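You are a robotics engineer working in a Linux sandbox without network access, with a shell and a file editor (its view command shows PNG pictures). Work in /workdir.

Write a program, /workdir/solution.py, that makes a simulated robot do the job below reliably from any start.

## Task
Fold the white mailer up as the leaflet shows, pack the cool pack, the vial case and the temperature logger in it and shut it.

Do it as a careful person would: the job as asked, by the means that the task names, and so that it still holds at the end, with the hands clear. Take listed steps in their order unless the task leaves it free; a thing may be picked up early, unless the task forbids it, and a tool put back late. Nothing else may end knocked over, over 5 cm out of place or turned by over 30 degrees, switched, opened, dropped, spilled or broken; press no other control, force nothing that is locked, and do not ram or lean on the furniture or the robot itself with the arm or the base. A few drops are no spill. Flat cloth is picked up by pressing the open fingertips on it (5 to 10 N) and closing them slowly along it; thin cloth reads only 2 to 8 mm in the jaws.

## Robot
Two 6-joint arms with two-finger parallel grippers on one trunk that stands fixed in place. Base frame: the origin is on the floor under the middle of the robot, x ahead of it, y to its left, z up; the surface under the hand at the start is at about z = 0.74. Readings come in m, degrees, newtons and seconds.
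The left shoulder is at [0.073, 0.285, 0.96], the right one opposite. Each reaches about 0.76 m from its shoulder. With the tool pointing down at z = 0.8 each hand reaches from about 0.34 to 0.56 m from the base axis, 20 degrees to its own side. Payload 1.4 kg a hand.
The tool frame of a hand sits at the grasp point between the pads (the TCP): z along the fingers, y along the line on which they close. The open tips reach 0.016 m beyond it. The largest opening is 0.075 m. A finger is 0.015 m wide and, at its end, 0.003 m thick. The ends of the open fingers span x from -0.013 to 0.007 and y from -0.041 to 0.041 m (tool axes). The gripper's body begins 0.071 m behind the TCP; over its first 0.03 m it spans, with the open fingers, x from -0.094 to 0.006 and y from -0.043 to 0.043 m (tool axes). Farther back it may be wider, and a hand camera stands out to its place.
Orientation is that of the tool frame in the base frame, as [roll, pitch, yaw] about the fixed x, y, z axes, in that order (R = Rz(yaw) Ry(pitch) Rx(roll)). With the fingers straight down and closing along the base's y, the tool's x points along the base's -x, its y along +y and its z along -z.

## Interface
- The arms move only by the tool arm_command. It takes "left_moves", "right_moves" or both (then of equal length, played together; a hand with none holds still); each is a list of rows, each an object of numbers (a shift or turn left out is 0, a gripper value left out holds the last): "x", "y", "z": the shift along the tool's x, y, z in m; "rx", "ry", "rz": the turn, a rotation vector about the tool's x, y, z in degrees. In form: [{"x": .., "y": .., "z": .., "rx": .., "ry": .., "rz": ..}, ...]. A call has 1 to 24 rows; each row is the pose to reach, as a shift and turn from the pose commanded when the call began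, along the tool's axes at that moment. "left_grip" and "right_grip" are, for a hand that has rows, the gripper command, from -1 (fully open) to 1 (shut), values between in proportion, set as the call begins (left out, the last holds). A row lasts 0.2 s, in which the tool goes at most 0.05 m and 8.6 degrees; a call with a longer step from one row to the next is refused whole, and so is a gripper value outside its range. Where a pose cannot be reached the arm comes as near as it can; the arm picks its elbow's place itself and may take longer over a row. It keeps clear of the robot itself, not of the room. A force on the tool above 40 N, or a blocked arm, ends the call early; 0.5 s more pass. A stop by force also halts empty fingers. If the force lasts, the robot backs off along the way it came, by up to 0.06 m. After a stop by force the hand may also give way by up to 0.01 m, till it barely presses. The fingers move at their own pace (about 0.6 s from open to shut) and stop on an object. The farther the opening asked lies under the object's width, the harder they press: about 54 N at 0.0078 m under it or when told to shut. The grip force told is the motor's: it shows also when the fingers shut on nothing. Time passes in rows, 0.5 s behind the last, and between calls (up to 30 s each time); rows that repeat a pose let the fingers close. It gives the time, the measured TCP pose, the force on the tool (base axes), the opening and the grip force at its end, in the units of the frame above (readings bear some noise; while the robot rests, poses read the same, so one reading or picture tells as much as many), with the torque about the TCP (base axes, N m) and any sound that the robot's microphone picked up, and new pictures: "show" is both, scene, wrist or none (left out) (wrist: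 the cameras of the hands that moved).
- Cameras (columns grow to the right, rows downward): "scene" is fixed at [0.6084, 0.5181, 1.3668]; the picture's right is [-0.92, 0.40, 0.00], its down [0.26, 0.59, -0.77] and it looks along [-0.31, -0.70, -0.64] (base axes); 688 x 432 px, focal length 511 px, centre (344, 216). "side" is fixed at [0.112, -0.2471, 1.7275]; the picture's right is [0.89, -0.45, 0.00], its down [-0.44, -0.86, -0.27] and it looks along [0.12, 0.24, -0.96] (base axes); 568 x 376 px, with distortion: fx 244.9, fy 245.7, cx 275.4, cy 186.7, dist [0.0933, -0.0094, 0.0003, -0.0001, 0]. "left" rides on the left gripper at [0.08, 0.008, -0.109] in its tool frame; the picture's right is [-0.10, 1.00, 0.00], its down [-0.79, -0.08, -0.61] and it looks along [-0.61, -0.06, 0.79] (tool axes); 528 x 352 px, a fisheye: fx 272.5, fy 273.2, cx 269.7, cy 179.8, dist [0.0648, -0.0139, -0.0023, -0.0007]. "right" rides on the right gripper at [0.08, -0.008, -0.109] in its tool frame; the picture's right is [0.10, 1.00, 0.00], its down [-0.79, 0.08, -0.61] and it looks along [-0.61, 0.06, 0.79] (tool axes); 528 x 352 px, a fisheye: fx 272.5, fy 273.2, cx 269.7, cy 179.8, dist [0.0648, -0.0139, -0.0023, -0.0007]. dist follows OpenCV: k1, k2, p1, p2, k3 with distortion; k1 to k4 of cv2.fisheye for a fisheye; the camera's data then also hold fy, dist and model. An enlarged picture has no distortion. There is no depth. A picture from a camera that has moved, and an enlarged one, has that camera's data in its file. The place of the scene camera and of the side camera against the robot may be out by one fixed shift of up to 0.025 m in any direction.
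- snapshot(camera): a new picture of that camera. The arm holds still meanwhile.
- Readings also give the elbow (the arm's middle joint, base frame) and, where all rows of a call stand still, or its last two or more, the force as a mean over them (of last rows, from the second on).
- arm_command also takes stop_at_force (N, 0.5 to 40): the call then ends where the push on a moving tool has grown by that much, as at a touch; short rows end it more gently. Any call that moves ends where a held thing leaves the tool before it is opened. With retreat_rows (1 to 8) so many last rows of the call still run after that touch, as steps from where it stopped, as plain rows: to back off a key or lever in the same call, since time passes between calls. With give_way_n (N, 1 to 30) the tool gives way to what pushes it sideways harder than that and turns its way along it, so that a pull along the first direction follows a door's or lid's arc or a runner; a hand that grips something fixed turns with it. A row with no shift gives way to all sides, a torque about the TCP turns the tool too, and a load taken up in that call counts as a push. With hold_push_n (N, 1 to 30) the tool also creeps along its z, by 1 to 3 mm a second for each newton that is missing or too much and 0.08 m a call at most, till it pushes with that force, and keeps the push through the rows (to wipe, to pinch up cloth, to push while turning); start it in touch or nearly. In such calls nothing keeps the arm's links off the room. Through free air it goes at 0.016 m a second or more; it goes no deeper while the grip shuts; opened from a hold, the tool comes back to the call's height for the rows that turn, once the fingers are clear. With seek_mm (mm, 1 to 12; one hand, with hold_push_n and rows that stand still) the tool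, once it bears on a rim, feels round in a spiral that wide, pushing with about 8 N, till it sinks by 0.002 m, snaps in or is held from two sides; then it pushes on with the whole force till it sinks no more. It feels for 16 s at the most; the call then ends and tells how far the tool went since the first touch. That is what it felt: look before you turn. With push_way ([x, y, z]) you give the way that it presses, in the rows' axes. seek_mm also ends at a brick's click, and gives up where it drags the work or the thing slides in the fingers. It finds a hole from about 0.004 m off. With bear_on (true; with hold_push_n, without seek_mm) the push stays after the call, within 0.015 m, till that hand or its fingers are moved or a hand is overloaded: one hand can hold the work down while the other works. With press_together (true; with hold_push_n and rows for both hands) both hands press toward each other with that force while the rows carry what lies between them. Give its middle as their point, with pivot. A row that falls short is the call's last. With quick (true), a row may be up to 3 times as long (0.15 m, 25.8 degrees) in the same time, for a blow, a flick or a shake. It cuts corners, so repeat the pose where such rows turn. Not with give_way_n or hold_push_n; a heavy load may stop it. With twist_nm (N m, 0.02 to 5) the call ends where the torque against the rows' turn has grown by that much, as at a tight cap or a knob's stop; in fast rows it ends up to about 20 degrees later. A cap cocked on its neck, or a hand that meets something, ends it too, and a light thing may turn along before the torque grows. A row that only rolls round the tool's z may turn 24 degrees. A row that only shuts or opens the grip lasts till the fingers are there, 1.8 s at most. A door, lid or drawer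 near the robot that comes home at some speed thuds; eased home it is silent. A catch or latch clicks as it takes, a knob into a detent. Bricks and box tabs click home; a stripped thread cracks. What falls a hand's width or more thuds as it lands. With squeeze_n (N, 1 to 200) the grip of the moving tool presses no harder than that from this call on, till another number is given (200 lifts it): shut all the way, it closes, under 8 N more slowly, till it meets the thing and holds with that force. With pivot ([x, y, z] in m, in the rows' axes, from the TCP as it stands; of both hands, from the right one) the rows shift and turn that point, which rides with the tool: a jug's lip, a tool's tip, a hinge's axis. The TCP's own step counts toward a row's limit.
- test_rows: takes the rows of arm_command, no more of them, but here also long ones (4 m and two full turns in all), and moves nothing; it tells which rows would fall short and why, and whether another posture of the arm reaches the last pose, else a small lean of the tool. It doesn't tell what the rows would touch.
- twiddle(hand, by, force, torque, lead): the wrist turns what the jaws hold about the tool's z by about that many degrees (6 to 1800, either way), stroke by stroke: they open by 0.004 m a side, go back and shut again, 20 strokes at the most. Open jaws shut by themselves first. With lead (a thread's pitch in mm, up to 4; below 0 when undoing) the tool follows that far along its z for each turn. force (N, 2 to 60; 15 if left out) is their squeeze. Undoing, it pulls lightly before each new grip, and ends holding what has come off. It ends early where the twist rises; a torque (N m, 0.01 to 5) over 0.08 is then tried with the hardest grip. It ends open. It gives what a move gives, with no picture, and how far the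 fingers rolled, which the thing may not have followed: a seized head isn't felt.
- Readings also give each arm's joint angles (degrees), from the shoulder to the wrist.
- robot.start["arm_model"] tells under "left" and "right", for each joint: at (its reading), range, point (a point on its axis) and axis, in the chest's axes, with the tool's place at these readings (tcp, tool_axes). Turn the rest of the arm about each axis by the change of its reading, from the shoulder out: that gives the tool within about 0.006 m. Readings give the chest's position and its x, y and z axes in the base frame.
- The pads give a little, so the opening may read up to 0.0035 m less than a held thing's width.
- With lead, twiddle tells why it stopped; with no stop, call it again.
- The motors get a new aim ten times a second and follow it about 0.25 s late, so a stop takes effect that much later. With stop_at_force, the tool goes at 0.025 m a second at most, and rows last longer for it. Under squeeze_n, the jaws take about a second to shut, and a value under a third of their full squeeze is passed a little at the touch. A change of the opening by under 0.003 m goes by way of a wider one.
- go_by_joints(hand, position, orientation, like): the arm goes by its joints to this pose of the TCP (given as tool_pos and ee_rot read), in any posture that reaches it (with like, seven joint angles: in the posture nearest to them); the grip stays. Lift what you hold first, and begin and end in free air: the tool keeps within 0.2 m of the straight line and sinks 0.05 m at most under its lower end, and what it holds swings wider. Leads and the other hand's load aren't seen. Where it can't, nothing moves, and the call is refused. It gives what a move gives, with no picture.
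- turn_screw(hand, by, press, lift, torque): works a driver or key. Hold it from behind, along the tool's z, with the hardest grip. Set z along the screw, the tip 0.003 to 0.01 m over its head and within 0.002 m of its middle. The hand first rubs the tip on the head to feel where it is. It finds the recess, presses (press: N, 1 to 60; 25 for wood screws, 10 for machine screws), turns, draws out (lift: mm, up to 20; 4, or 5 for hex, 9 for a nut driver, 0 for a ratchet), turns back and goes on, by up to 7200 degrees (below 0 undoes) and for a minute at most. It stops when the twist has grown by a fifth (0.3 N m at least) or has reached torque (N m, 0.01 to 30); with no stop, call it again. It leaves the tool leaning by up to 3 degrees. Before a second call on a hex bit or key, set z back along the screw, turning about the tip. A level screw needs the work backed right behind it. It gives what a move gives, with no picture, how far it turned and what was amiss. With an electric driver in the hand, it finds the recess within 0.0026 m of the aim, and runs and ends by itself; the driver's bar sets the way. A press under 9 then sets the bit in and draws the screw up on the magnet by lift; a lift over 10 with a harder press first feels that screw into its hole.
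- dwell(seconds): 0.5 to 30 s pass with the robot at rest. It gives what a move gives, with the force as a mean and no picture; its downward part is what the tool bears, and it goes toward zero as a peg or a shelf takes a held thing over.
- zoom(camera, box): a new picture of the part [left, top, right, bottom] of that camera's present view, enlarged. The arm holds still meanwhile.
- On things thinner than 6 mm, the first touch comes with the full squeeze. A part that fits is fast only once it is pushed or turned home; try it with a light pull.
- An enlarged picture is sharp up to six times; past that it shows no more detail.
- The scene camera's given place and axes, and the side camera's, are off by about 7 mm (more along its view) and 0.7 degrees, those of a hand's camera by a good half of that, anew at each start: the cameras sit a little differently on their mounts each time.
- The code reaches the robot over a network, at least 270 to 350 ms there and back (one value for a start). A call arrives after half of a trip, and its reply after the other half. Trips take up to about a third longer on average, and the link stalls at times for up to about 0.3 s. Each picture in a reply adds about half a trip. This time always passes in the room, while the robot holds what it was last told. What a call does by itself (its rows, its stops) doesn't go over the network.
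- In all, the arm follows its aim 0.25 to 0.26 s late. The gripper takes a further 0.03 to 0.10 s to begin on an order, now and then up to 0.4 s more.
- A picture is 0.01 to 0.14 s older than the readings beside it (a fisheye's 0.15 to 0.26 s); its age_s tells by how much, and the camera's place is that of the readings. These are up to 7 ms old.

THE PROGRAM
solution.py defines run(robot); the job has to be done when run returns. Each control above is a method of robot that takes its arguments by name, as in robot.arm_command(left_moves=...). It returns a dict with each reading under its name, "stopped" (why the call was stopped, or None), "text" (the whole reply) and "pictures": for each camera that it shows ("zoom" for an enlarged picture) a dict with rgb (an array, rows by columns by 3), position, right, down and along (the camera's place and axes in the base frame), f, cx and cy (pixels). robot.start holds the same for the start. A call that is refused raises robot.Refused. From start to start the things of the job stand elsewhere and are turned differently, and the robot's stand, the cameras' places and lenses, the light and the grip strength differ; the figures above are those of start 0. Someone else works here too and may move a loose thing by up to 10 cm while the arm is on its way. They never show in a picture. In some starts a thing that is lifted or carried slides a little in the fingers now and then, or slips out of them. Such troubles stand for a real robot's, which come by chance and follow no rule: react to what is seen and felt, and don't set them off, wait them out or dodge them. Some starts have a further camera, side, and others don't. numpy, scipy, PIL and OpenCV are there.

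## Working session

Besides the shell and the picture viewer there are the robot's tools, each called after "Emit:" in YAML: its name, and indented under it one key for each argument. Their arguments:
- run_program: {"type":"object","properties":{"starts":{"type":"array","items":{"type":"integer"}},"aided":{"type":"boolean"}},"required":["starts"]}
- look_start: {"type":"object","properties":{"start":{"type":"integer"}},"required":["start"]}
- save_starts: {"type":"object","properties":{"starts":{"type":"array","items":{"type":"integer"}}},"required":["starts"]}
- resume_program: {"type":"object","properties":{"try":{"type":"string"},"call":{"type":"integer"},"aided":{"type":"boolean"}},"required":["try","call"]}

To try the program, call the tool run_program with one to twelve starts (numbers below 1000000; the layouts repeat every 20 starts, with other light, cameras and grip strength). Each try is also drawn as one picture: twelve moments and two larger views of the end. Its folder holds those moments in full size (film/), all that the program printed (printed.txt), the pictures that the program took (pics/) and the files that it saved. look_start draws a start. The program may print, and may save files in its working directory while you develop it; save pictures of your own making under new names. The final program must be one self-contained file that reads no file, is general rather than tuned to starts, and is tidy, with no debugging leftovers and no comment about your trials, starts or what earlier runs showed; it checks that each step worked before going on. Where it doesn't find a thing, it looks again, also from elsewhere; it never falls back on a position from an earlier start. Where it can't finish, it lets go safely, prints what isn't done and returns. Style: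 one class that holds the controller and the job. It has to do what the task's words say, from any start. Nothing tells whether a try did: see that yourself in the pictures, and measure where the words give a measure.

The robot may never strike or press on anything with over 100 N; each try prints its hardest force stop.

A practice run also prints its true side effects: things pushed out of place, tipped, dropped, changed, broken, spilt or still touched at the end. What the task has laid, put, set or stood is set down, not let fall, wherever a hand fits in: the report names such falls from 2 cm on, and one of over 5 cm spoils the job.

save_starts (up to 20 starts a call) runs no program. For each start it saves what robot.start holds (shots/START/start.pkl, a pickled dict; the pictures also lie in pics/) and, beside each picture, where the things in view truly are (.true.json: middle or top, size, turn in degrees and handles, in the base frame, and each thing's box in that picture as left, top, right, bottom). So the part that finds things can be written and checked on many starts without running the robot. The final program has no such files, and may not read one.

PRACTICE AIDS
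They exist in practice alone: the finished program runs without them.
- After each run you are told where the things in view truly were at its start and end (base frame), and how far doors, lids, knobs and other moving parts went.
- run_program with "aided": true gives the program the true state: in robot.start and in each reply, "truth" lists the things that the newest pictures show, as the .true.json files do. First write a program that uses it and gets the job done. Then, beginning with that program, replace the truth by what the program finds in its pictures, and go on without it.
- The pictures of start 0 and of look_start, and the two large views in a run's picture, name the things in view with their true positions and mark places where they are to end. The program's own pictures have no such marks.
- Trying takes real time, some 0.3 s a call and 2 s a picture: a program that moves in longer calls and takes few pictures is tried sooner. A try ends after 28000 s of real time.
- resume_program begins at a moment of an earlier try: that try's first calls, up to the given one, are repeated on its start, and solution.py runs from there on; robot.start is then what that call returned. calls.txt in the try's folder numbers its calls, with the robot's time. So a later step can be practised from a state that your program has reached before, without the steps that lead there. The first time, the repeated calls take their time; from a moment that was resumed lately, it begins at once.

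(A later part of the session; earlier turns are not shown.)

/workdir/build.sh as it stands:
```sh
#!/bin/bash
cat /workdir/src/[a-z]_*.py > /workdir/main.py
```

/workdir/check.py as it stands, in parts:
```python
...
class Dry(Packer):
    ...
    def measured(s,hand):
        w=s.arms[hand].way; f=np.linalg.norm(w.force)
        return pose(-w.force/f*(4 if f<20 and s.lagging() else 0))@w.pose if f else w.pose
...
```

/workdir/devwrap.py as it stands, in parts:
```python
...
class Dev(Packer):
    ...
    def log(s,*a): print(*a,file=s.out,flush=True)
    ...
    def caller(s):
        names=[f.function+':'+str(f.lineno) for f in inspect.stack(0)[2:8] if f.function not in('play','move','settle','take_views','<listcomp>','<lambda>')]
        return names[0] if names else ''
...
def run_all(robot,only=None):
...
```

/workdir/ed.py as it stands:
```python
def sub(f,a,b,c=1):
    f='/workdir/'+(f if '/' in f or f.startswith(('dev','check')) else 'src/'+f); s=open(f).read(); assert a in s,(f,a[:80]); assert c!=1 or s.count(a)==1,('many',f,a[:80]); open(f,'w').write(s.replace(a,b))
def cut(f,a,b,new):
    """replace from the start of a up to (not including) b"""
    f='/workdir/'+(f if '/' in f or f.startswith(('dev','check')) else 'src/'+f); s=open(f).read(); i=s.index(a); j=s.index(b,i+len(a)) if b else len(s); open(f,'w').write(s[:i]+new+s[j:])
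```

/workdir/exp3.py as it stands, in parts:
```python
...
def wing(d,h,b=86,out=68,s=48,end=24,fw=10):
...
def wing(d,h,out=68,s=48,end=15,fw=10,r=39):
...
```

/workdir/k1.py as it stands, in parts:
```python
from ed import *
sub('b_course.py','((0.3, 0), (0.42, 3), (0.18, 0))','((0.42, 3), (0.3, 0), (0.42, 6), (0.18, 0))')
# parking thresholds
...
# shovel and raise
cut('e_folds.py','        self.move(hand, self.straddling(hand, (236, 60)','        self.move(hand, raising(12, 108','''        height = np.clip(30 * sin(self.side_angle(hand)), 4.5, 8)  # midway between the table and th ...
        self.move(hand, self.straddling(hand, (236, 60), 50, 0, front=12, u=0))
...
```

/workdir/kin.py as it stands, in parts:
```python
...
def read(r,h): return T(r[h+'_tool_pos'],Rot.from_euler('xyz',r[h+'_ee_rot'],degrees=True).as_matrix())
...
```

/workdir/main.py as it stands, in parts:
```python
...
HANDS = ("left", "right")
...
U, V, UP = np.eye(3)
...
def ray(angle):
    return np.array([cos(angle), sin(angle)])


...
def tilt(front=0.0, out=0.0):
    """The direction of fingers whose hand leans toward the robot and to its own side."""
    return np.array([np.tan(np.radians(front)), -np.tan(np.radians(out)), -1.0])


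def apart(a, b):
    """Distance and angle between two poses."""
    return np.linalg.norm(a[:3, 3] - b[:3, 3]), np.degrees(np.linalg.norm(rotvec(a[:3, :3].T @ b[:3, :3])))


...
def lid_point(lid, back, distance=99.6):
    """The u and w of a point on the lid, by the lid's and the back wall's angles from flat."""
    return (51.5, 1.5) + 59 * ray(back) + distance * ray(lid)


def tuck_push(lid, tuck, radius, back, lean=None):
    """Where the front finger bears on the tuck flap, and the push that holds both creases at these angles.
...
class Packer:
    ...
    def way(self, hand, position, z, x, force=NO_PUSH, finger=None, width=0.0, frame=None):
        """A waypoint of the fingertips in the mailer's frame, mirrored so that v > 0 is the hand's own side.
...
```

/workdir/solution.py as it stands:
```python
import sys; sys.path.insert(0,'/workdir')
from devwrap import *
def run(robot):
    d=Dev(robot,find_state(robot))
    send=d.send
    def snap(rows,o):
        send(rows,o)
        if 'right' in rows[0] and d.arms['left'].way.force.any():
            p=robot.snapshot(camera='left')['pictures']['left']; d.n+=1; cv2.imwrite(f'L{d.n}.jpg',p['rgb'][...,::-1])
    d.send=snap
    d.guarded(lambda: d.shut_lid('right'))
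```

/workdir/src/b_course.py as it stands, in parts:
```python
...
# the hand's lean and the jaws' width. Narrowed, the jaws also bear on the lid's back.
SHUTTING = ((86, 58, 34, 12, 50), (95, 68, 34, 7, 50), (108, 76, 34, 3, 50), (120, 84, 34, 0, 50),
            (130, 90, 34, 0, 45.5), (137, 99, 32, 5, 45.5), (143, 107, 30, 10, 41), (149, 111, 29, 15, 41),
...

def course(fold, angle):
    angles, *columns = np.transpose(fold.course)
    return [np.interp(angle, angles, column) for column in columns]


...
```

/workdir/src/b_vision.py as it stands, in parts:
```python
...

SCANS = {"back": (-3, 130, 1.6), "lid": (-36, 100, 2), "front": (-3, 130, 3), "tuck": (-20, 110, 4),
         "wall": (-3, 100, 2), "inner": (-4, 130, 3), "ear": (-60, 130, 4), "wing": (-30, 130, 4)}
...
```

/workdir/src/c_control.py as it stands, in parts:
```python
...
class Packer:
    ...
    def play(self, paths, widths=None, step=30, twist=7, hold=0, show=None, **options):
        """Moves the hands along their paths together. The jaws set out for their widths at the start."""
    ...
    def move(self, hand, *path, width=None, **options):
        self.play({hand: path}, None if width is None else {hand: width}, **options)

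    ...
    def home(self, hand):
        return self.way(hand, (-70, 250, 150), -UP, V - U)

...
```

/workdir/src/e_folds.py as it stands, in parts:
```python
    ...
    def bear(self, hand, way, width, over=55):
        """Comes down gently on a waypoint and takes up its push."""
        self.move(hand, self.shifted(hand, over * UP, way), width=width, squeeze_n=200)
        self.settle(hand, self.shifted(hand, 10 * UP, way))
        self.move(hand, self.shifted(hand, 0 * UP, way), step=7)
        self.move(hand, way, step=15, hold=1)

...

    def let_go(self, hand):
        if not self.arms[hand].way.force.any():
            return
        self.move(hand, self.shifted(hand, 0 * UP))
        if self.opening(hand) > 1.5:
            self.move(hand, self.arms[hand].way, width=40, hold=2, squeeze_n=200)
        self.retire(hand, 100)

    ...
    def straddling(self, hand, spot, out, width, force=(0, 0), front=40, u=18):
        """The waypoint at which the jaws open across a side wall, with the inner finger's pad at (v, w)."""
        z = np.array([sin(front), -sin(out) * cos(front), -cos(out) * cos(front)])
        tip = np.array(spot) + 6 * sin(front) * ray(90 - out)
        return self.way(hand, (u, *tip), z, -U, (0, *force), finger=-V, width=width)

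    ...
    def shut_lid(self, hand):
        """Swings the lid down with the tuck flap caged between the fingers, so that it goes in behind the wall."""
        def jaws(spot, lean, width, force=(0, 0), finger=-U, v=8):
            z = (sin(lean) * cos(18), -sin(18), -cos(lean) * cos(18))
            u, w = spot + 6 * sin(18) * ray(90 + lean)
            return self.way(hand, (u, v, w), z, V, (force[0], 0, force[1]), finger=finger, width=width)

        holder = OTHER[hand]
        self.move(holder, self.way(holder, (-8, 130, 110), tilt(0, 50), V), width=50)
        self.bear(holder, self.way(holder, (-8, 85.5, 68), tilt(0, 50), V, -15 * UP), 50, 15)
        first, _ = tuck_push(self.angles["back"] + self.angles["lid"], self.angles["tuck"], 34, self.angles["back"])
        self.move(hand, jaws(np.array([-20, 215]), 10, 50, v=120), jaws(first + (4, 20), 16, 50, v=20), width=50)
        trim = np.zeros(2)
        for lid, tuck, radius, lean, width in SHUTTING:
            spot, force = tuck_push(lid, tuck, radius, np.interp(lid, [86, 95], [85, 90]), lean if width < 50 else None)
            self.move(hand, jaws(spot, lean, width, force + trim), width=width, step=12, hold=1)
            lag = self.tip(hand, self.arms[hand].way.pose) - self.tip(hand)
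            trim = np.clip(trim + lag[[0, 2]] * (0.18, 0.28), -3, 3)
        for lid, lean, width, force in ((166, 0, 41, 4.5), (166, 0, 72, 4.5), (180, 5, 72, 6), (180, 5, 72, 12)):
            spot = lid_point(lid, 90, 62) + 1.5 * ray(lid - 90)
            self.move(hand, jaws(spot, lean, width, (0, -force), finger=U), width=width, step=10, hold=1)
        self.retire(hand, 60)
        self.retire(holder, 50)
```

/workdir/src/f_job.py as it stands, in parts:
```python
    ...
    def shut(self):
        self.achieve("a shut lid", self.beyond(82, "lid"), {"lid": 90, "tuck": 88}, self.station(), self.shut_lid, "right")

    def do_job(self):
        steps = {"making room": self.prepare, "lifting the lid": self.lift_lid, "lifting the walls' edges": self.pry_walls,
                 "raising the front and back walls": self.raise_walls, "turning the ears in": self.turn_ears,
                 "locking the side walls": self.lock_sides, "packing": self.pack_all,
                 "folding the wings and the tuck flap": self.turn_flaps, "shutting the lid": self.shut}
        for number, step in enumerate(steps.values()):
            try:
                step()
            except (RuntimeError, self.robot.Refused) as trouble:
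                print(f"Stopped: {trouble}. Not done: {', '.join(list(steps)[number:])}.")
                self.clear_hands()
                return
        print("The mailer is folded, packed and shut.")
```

View /workdir/v/a.jpg

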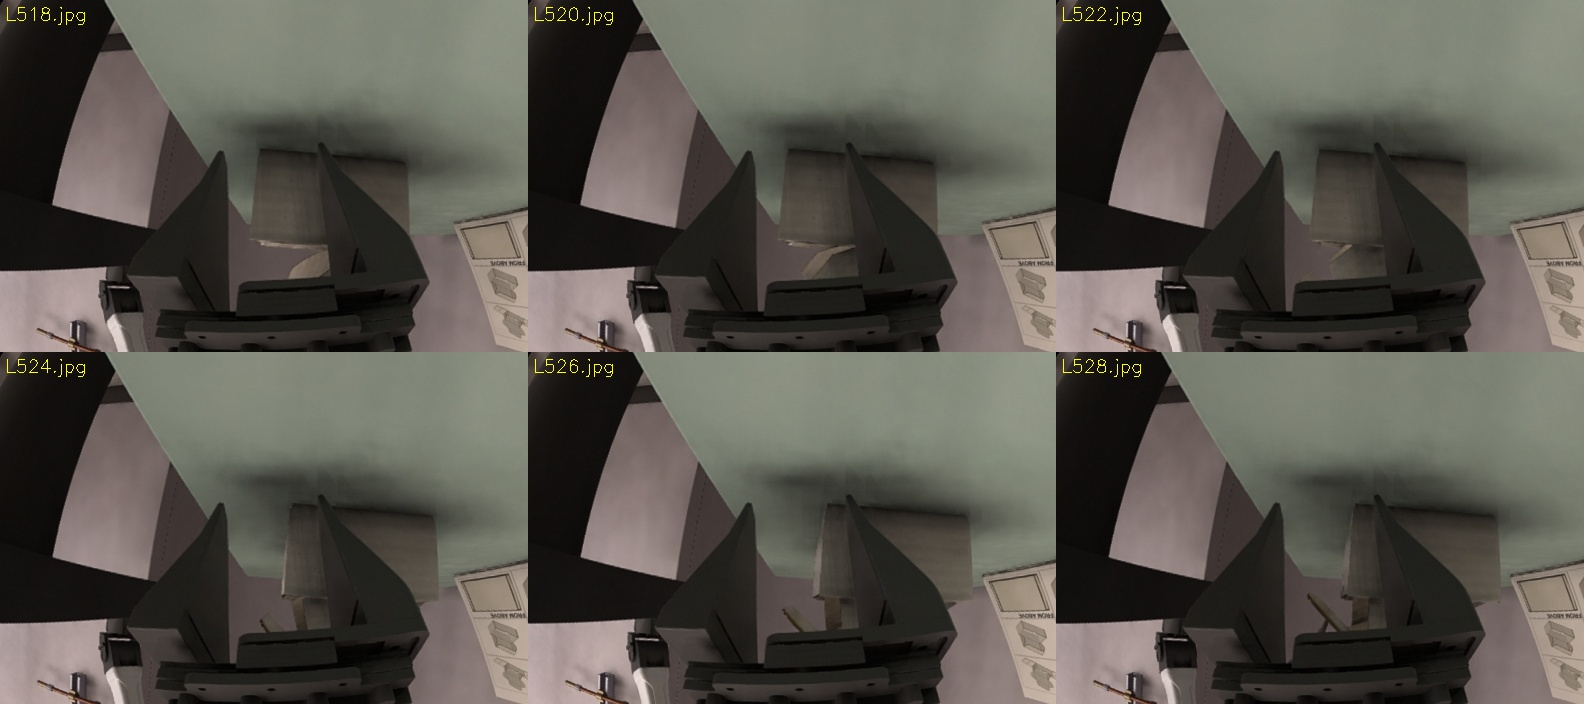

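```bash
cd /workdir
cat > t1.py <<'E'
from main import *
from scipy.optimize import brentq
for lid,tuck,r in ((124,86,38),(130,93,36),(136,103,34),(141,112,32),(146,117,30),(152,117,28),(158,113,26),(164,107,24)):
    hinge,edge=lid_point(lid,90,0),lid_point(lid,90)
    out=[]
    for lean in (-5,0,5,10,15,20,25,30):
        spot,F=tuck_push(lid,tuck,r,90,lean)
        w=(1.5-(spot-hinge)@ray(lid-90))/(ray(lean)@ray(lid-90)); out.append(round(w,1))
    print(lid,tuck,r,spot.round(1),F.round(1),'tip',(edge+53*ray(lid+tuck)).round(0),out)
E
python t1.py | sed 's/np.float64//g'
```

```text
124 86 38 [-37.9 125.4] [ 1.2 -2.8] tip [-50. 117.] [(50.6), (47.4), (44.9), (43.0), (41.6), (40.5), (39.8), (39.4)]
130 93 36 [-39.9 113.3] [ 2.2 -3.2] tip [-51. 101.] [(53.1), (49.0), (45.8), (43.3), (41.4), (39.9), (38.9), (38.1)]
136 103 34 [-38.9 101.3] [ 3.1 -3.4] tip [-47.  84.] [(55.6), (50.3), (46.3), (43.2), (40.8), (38.9), (37.5), (36.4)]
141 112 32 [-36.7  93. ] [ 3.2 -3.5] tip [-41.  72.] [(56.7), (50.4), (45.7), (42.0), (39.2), (37.0), (35.3), (34.0)]
146 117 30 [-36.2  86.6] [ 3.4 -3.5] tip [-38.  64.] [(59.6), (51.7), (45.9), (41.6), (38.3), (35.7), (33.7), (32.2)]
152 117 28 [-38.4  79.3] [ 3.9 -3.4] tip [-37.  54.] [(69.4), (57.8), (49.8), (44.1), (39.8), (36.5), (34.0), (32.0)]
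158 113 26 [-41.9  71.8] [ 4.8 -3.2] tip [-40.  45.] [(89.0), (69.5), (57.3), (49.1), (43.2), (38.9), (35.6), (33.0)]
164 107 24 [-45.3  63.9] [ 5.9 -2.7] tip [-43.  35.] [(130.4), (90.3), (69.5), (56.8), (48.3), (42.3), (37.9), (34.6)]
```

```bash
cd /workdir; python - <<'E'
from ed import *
cut('b_course.py','SHUTTING = (','\n\n\ndef course','''SHUTTING = ((86, 55, 40, 12, 50), (95, 64, 40, 9, 50), (105, 73, 40, 7, 50), (115, 80, 39, 9, 50),
            (124, 86, 38, 14, 41), (130, 93, 36, 15, 41), (136, 103, 34, 14, 41), (141, 112, 32, 12, 41),
            (144, 116, 31, 11, 41), (148, 117, 30, 12, 41), (153, 116, 28, 14, 41), (159, 112, 26, 18, 41))''')
sub('e_folds.py','''        self.move(holder, self.way(holder, (-8, 130, 110), tilt(0, 50), V), width=50)
        self.bear(holder, self.way(holder, (-8, 85.5, 68), tilt(0, 50), V, -15 * UP), 50, 15)
''','''        self.hold_top(holder)
''')
sub('e_folds.py','''            trim = np.clip(trim + lag[[0, 2]] * (0.18, 0.28), -3, 3)
''','''            trim = np.clip(trim + lag[[0, 2]] * (0.18, 0.28), -3, 3)
            if apart(self.measured(holder), self.arms[holder].way.pose)[0] > 20:
                raise RuntimeError("the holding hand has slipped")
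''')
sub('e_folds.py','''    def let_go(self, hand):''','''    def hold_top(self, hand):
        """Presses one fingertip on a finished side wall, just outside the path of the lid's wing."""
        self.move(hand, self.straddling(hand, (130, 110), 45, 24, front=0, u=-20), width=24)
        self.bear(hand, self.straddling(hand, (90, 62), 45, 24, (-1.5, -20), front=0, u=-20), 24, 18)

    def let_go(self, hand):''')
sub('devwrap.py',"'<listcomp>','<lambda>')","'<listcomp>','<lambda>','snap')")
E
./build.sh; python check.py shut "[(395,0,0),(385,-45,4),(405,20,-4)]" 2>&1 | tail
```

```text
shut joint 26 elbow 59 plat 64 arms 53 behind -50 left -289 table 86 card 81
```

```bash
cd /workdir; python - <<'E'
from ed import *
sub('e_folds.py','finger=-U, v=8):','finger=-U, v=-8):')
E
./build.sh; python check.py shut "[(395,0,0),(385,-45,4),(405,20,-4)]" 2>&1 | tail -4; sed -i "s/d.guarded(lambda: d.shut_lid('right'))/d.guarded(lambda: (d.shut_lid('right'),d.look({'lid':90,'tuck':88})))/" solution.py
```

```text
shut joint 25 elbow 53 plat 64 arms 53 behind -50 left -289 table 86 card 81
```

Emit:
resume_program:
  try: "055_start15"
  call: 503
  aided: true

```text
start 15: the program ran to its end; ended at 1241 s after 45 calls; force stops 0; side effects: none; picture: runs/057_start15/film.png
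truly, at the start (base frame, m): white mailer middle [0.471, 0.053, 0.741], turned -63.0 degrees; cool pack middle [0.456, 0.352, 0.748], turned 37.0 degrees; white mailer inside top [0.474, 0.055, 0.743], turned -63.0 degrees; vial case middle [0.47, -0.372, 0.749], turned -80.0 degrees; temperature logger middle [0.498, -0.268, 0.748], turned 9.0 degrees; white mailer left front ear middle [0.349, 0.118, 0.741], turned to -0.0 degrees (shut 90.0, open 0.0); white mailer left outer wall middle [0.415, 0.163, 0.741], turned to -0.0 degrees (shut 90.0, open 0.0); white mailer left wall top middle [0.4, 0.192, 0.741], turned to -0.0 degrees (shut 90.0, open 0.0); white mailer left inner wall middle [0.386, 0.221, 0.741], turned to -0.0 degrees (shut 90.0, open 0.0); white mailer front wall middle [0.399, 0.017, 0.741], turned to 0.0 degrees (shut 90.0, open 0.0); white mailer left back ear middle [0.491, 0.19, 0.741], turned to 0.0 degrees (shut 90.0, open 0.0); white mailer back wall middle [0.543, 0.09, 0.741], turned to -0.0 degrees (shut 90.0, open 0.0); white mailer right front ear middle [0.45, -0.083, 0.741], turned to -0.0 degrees (shut 90.0, open 0.0); white mailer left lid wing middle [0.567, 0.218, 0.741], turned to 0.0 degrees (shut 90.0, open 0.0); white mailer right outer wall middle [0.526, -0.056, 0.741], turned to -0.0 degrees (shut 90.0, open 0.0); white mailer lid middle [0.614, 0.126, 0.741], turned to -0.0 degrees (shut 90.0, open 0.0)
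truly, at the end (base frame, m): white mailer middle [0.416, 0.0, 0.741], turned -89.0 degrees; cool pack middle [0.411, 0.037, 0.751], turned -89.0 degrees; white mailer inside top [0.42, 0.0, 0.743], turned -89.0 degrees; vial case middle [0.418, -0.011, 0.752], turned -89.0 degrees; temperature logger middle [0.416, -0.047, 0.751], turned -88.0 degrees; white mailer left wall top middle [0.414, 0.09, 0.801], turned to 86.6 degrees (shut 90.0, open 0.0); white mailer right wall top middle [0.418, -0.09, 0.801], turned to 81.3 degrees (shut 90.0, open 0.0); white mailer left lid wing middle [0.415, 0.082, 0.777], turned to 89.1 degrees (shut 90.0, open 0.0); white mailer left outer wall middle [0.414, 0.093, 0.771], turned to 89.5 degrees (shut 90.0, open 0.0); white mailer left inner wall middle [0.414, 0.086, 0.772], turned to 92.7 degrees (shut 90.0, open 0.0); white mailer right lid wing middle [0.419, -0.079, 0.777], turned to 99.0 degrees (shut 90.0, open 0.0); white mailer right inner wall middle [0.418, -0.087, 0.773], turned to 98.0 degrees (shut 90.0, open 0.0); white mailer right outer wall middle [0.418, -0.094, 0.771], turned to 89.6 degrees (shut 90.0, open 0.0); white mailer lid middle [0.416, 0.0, 0.798], turned to 91.3 degrees (shut 90.0, open 0.0); white mailer front wall middle [0.364, -0.002, 0.771], turned to 88.8 degrees (shut 90.0, open 0.0); white mailer tuck flap middle [0.367, -0.001, 0.77], turned to 88.3 degrees (shut 90.0, open 0.0)
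truly, parts that move: white mailer left front ear turns from 90 (shut) to 0 (open) degrees: -0 at the start, -0 to -0 on the way, -0 at the end; white mailer left outer wall turns from 90 (shut) to 0 (open) degrees: -0 at the start, -0 to 89.9 on the way, 89.5 at the end; white mailer left wall top turns from 90 (shut) to 0 (open) degrees: -0 at the start, -0 to 86.6 on the way, 86.6 at the end; white mailer left inner wall turns from 90 (shut) to 0 (open) degrees: -0 at the start, -0 to 92.8 on the way, 92.7 at the end; white mailer front wall turns from 90 (shut) to 0 (open) degrees: 0 at the start, 0 to 89.8 on the way, 88.8 at the end; white mailer left back ear turns from 90 (shut) to 0 (open) degrees: 0 at the start, 0 to 89.6 on the way, 89.5 at the end; white mailer back wall turns from 90 (shut) to 0 (open) degrees: -0 at the start, -0 to 91.3 on the way, 91.3 at the end; white mailer right front ear turns from 90 (shut) to 0 (open) degrees: -0 at the start, -0 to -0 on the way, -0 at the end
```

```bash
cd /workdir; cut -c1-230 runs/057_start15/log.txt
```

```text
504 hold_top:1358 l [-22.3 130.  111. ] e[-2.3 -0.   1. ] w24 |  
505 bear:1310 l [-18.6  90.6  83.6] e[1.4 0.6 3.6] w24 |  
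506 bear:1311 l [-18.9  89.9  75.1] e[ 1.1 -0.1  3.1] w24 |  
507 bear:1311 l [-19.6  90.2  72.9] e[1.2 0.1 3.3] w24 |  
508 bear:1311 l [-19.7  90.1  71.7] e[1.4 0.2 2.9] w24 |  
509 bear:1312 l [-20.   90.2  63.8] e[-0.   0.2  1.8] w24 |  
510 bear:1313 l [-22.5  88.6  62.9] e[-2.5 -1.4  0.9] F[  0.   -1.5 -20. ] w25 g7 |  
511 shut_lid:1655 (l e[-1.8 -1.5  1.5] f[ 1.4  1.6 20.1]) r [ 53.2  19.6 209.4] e[-0.7 -0.4  1.9] w50 |  
513 shut_lid:1659 r [ 36.   -5.3 192.1] e[3.  2.7 4.3] F[ 0.1  0.  -0.5] w50 | tuck=55 lid=3 
515 shut_lid:1659 r [  0.8  -6.  172.4] e[-4.9  2.  -4.8] F[-0.9  0.  -2.2] w50 | tuck=68 lid=7 B=91 
517 shut_lid:1659 r [ -9.7  -6.1 162.5] e[4.8 1.9 1.1] F[-0.2  0.  -1.6] w50 | tuck=75 lid=13 
519 shut_lid:1659 r [-29.   -5.3 143.6] e[-0.1  2.7 -0.4] F[-0.2 -0.  -2.6] w50 | tuck=81 lid=26 
521 shut_lid:1659 r [-39.2  -4.7 126.1] e[-0.9  3.3 -1. ] F[ 0.7  0.  -2.9] w41 | tuck=87 lid=34 
523 shut_lid:1659 r [-39.6  -3.1 114.9] e[ 0.7  4.9 -0.3] F[ 1.8 -0.  -3. ] w41 | tuck=96 lid=39 
525 shut_lid:1659 r [-38.9  -2.5 108.2] e[0.5 5.5 5.1] F[ 2.4 -0.  -3.3] w41 | tuck=102 lid=42 
527 shut_lid:1659 r [-39.3  -3.4  96.5] e[-2.2  4.6  1.7] F[ 2.3 -0.  -5. ] w41 g3 | tuck=108 lid=49 
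529 shut_lid:1659 r [-36.   -3.7  89.2] e[ 0.3  4.3 -1.4] F[ 2.6  0.  -5.7] w42 g4 | tuck=116 lid=53 
531 shut_lid:1659 r [-36.9  -4.   87.3] e[0.6 4.  1.9] F[ 2.8 -0.  -5.3] w42 g6 | Lw=88 lid=55 
533 shut_lid:1659 r [-38.   -3.3  82.1] e[1.7 4.7 2.6] F[ 3.3  0.  -5.8] w42 g6 | lid=58 
535 shut_lid:1659 r [-37.7  -3.2  75.3] e[5.4 4.8 3.3] F[ 4.1  0.  -6.1] w42 g5 | lid=64 B=89 
537 shut_lid:1666 r [-2.6 -5.6 84.1] e[5.7 2.4 5.3] F[ 0.  -0.  -4.5] w42 g6 | lid=68 tuck=107 B=91 
539 shut_lid:1666 r [-0.  -6.7 74.2] e[ 8.3  1.3 -4.6] F[ 0.  -0.  -4.5] w72 | tuck=99 lid=78 
541 shut_lid:1666 r [-3.7 -6.8 62.4] e[ 7.   1.2 -1.5] F[ 0. -0. -6.] w72 | lid=91 tuck=88 
543 shut_lid:1666 r [-3.8 -6.8 61.8] e[ 6.9  1.2 -2. ] F[  0.  -0. -12.] w72 |  
545 retire:1377 r [-69.2 249.  149.2] e[ 0.8 -1.  -0.8] w72 | Ri=98 
547 retire:1377 l [-69.7 249.7 149. ] e[ 0.3 -0.3 -1. ] w24 |  
548 look:1023 l [-42.8 117.7 146.5] e[-1.4  2.9 -2.8] w75 r [-46.5 113.2 148.9] e[-0.2  0.3 -0.4] w75 |  
  look [397.9  -0.1   1.3] err [-0.3 -0.   0. ] sh 0.57 15s F=89 B=89 lid=98/91 tuck=80/88 Lfe=90 Lbe=90 Lw=87 Lo=91 Lt=87 Li=98/93 Rfe=90 Rbe=90 Rw=99 Ro=90 Rt=91/81 Ri=95/98 amiss ['base', 'lid', 'Lo', 'Rfe', 'Ro']
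== 548 look t=1241.0 real=122
== 548 end t=1241.0 real=122
```

View /workdir/runs/057_start15/film.png

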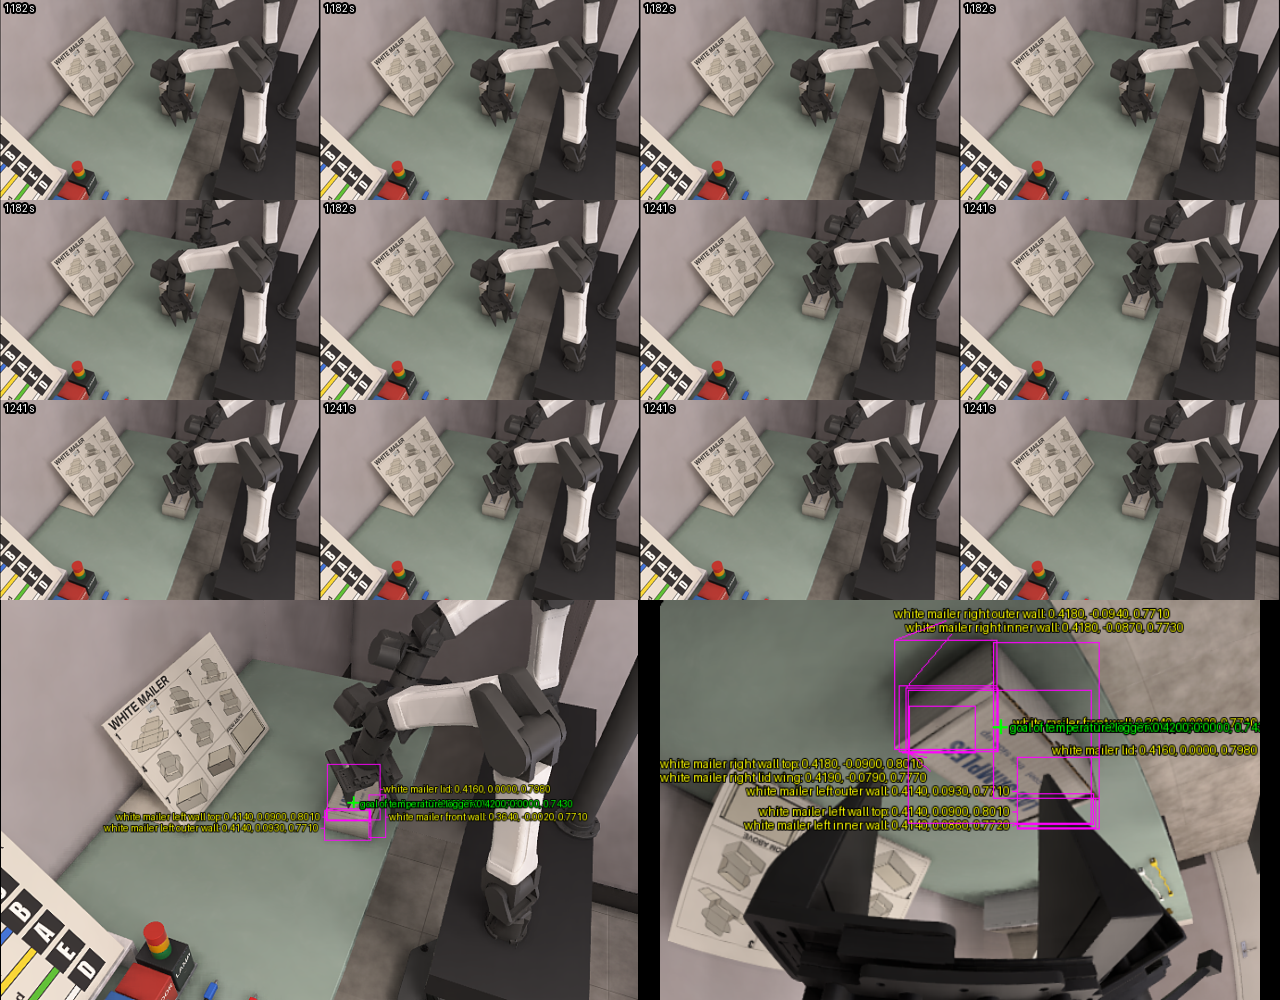

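```bash
cd /workdir; python - <<'E'
from ed import *
sub('b_vision.py','"lid": (-36, 100, 2)','"lid": (-36, 94, 2)')
sub('f_job.py','''        print("The mailer is folded, packed and shut.")''','''        self.play({hand: [self.home(hand)] for hand in HANDS})
        print("The mailer is folded, packed and shut.")''')
E
./build.sh; cat > solution.py <<'E'
import sys; sys.path.insert(0,'/workdir')
from devwrap import *
def run(robot):
    run_all(robot)
E
cat > dg.sh <<'E'
#!/bin/bash
# digest of runs
for d in "$@"; do echo "## $d"; python - "$d" <<'P'
import sys,re
d=sys.argv[1]; L=open(d+'/log.txt').read().split('\n'); out=[]; looks=0
for l in L:
    if l.startswith('  look'): looks+=1
    m=re.match(r'== (\d+) (\w+) t=([\d.]+)',l)
    if m and m[2] not in('look','end'): out.append(f'{m[2]}@{m[1]}({looks})'); looks=0
    if m and m[2]=='end': last=f'end@{m[1]} t={m[3]} ({looks})'
    if 'Error' in l and not l.startswith(' ') or 'clear_hands' in l and 'None' not in l and l.startswith('  clear') or 'heard' in l and 'click' not in l: out.append('\n   !'+l.strip()[:170]+'\n  ')
print('  ',' '.join(out),last)
P
head -12 $d/printed.txt | cut -c1-200; done
E
chmod +x dg.sh
```

```text
(no output)
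```

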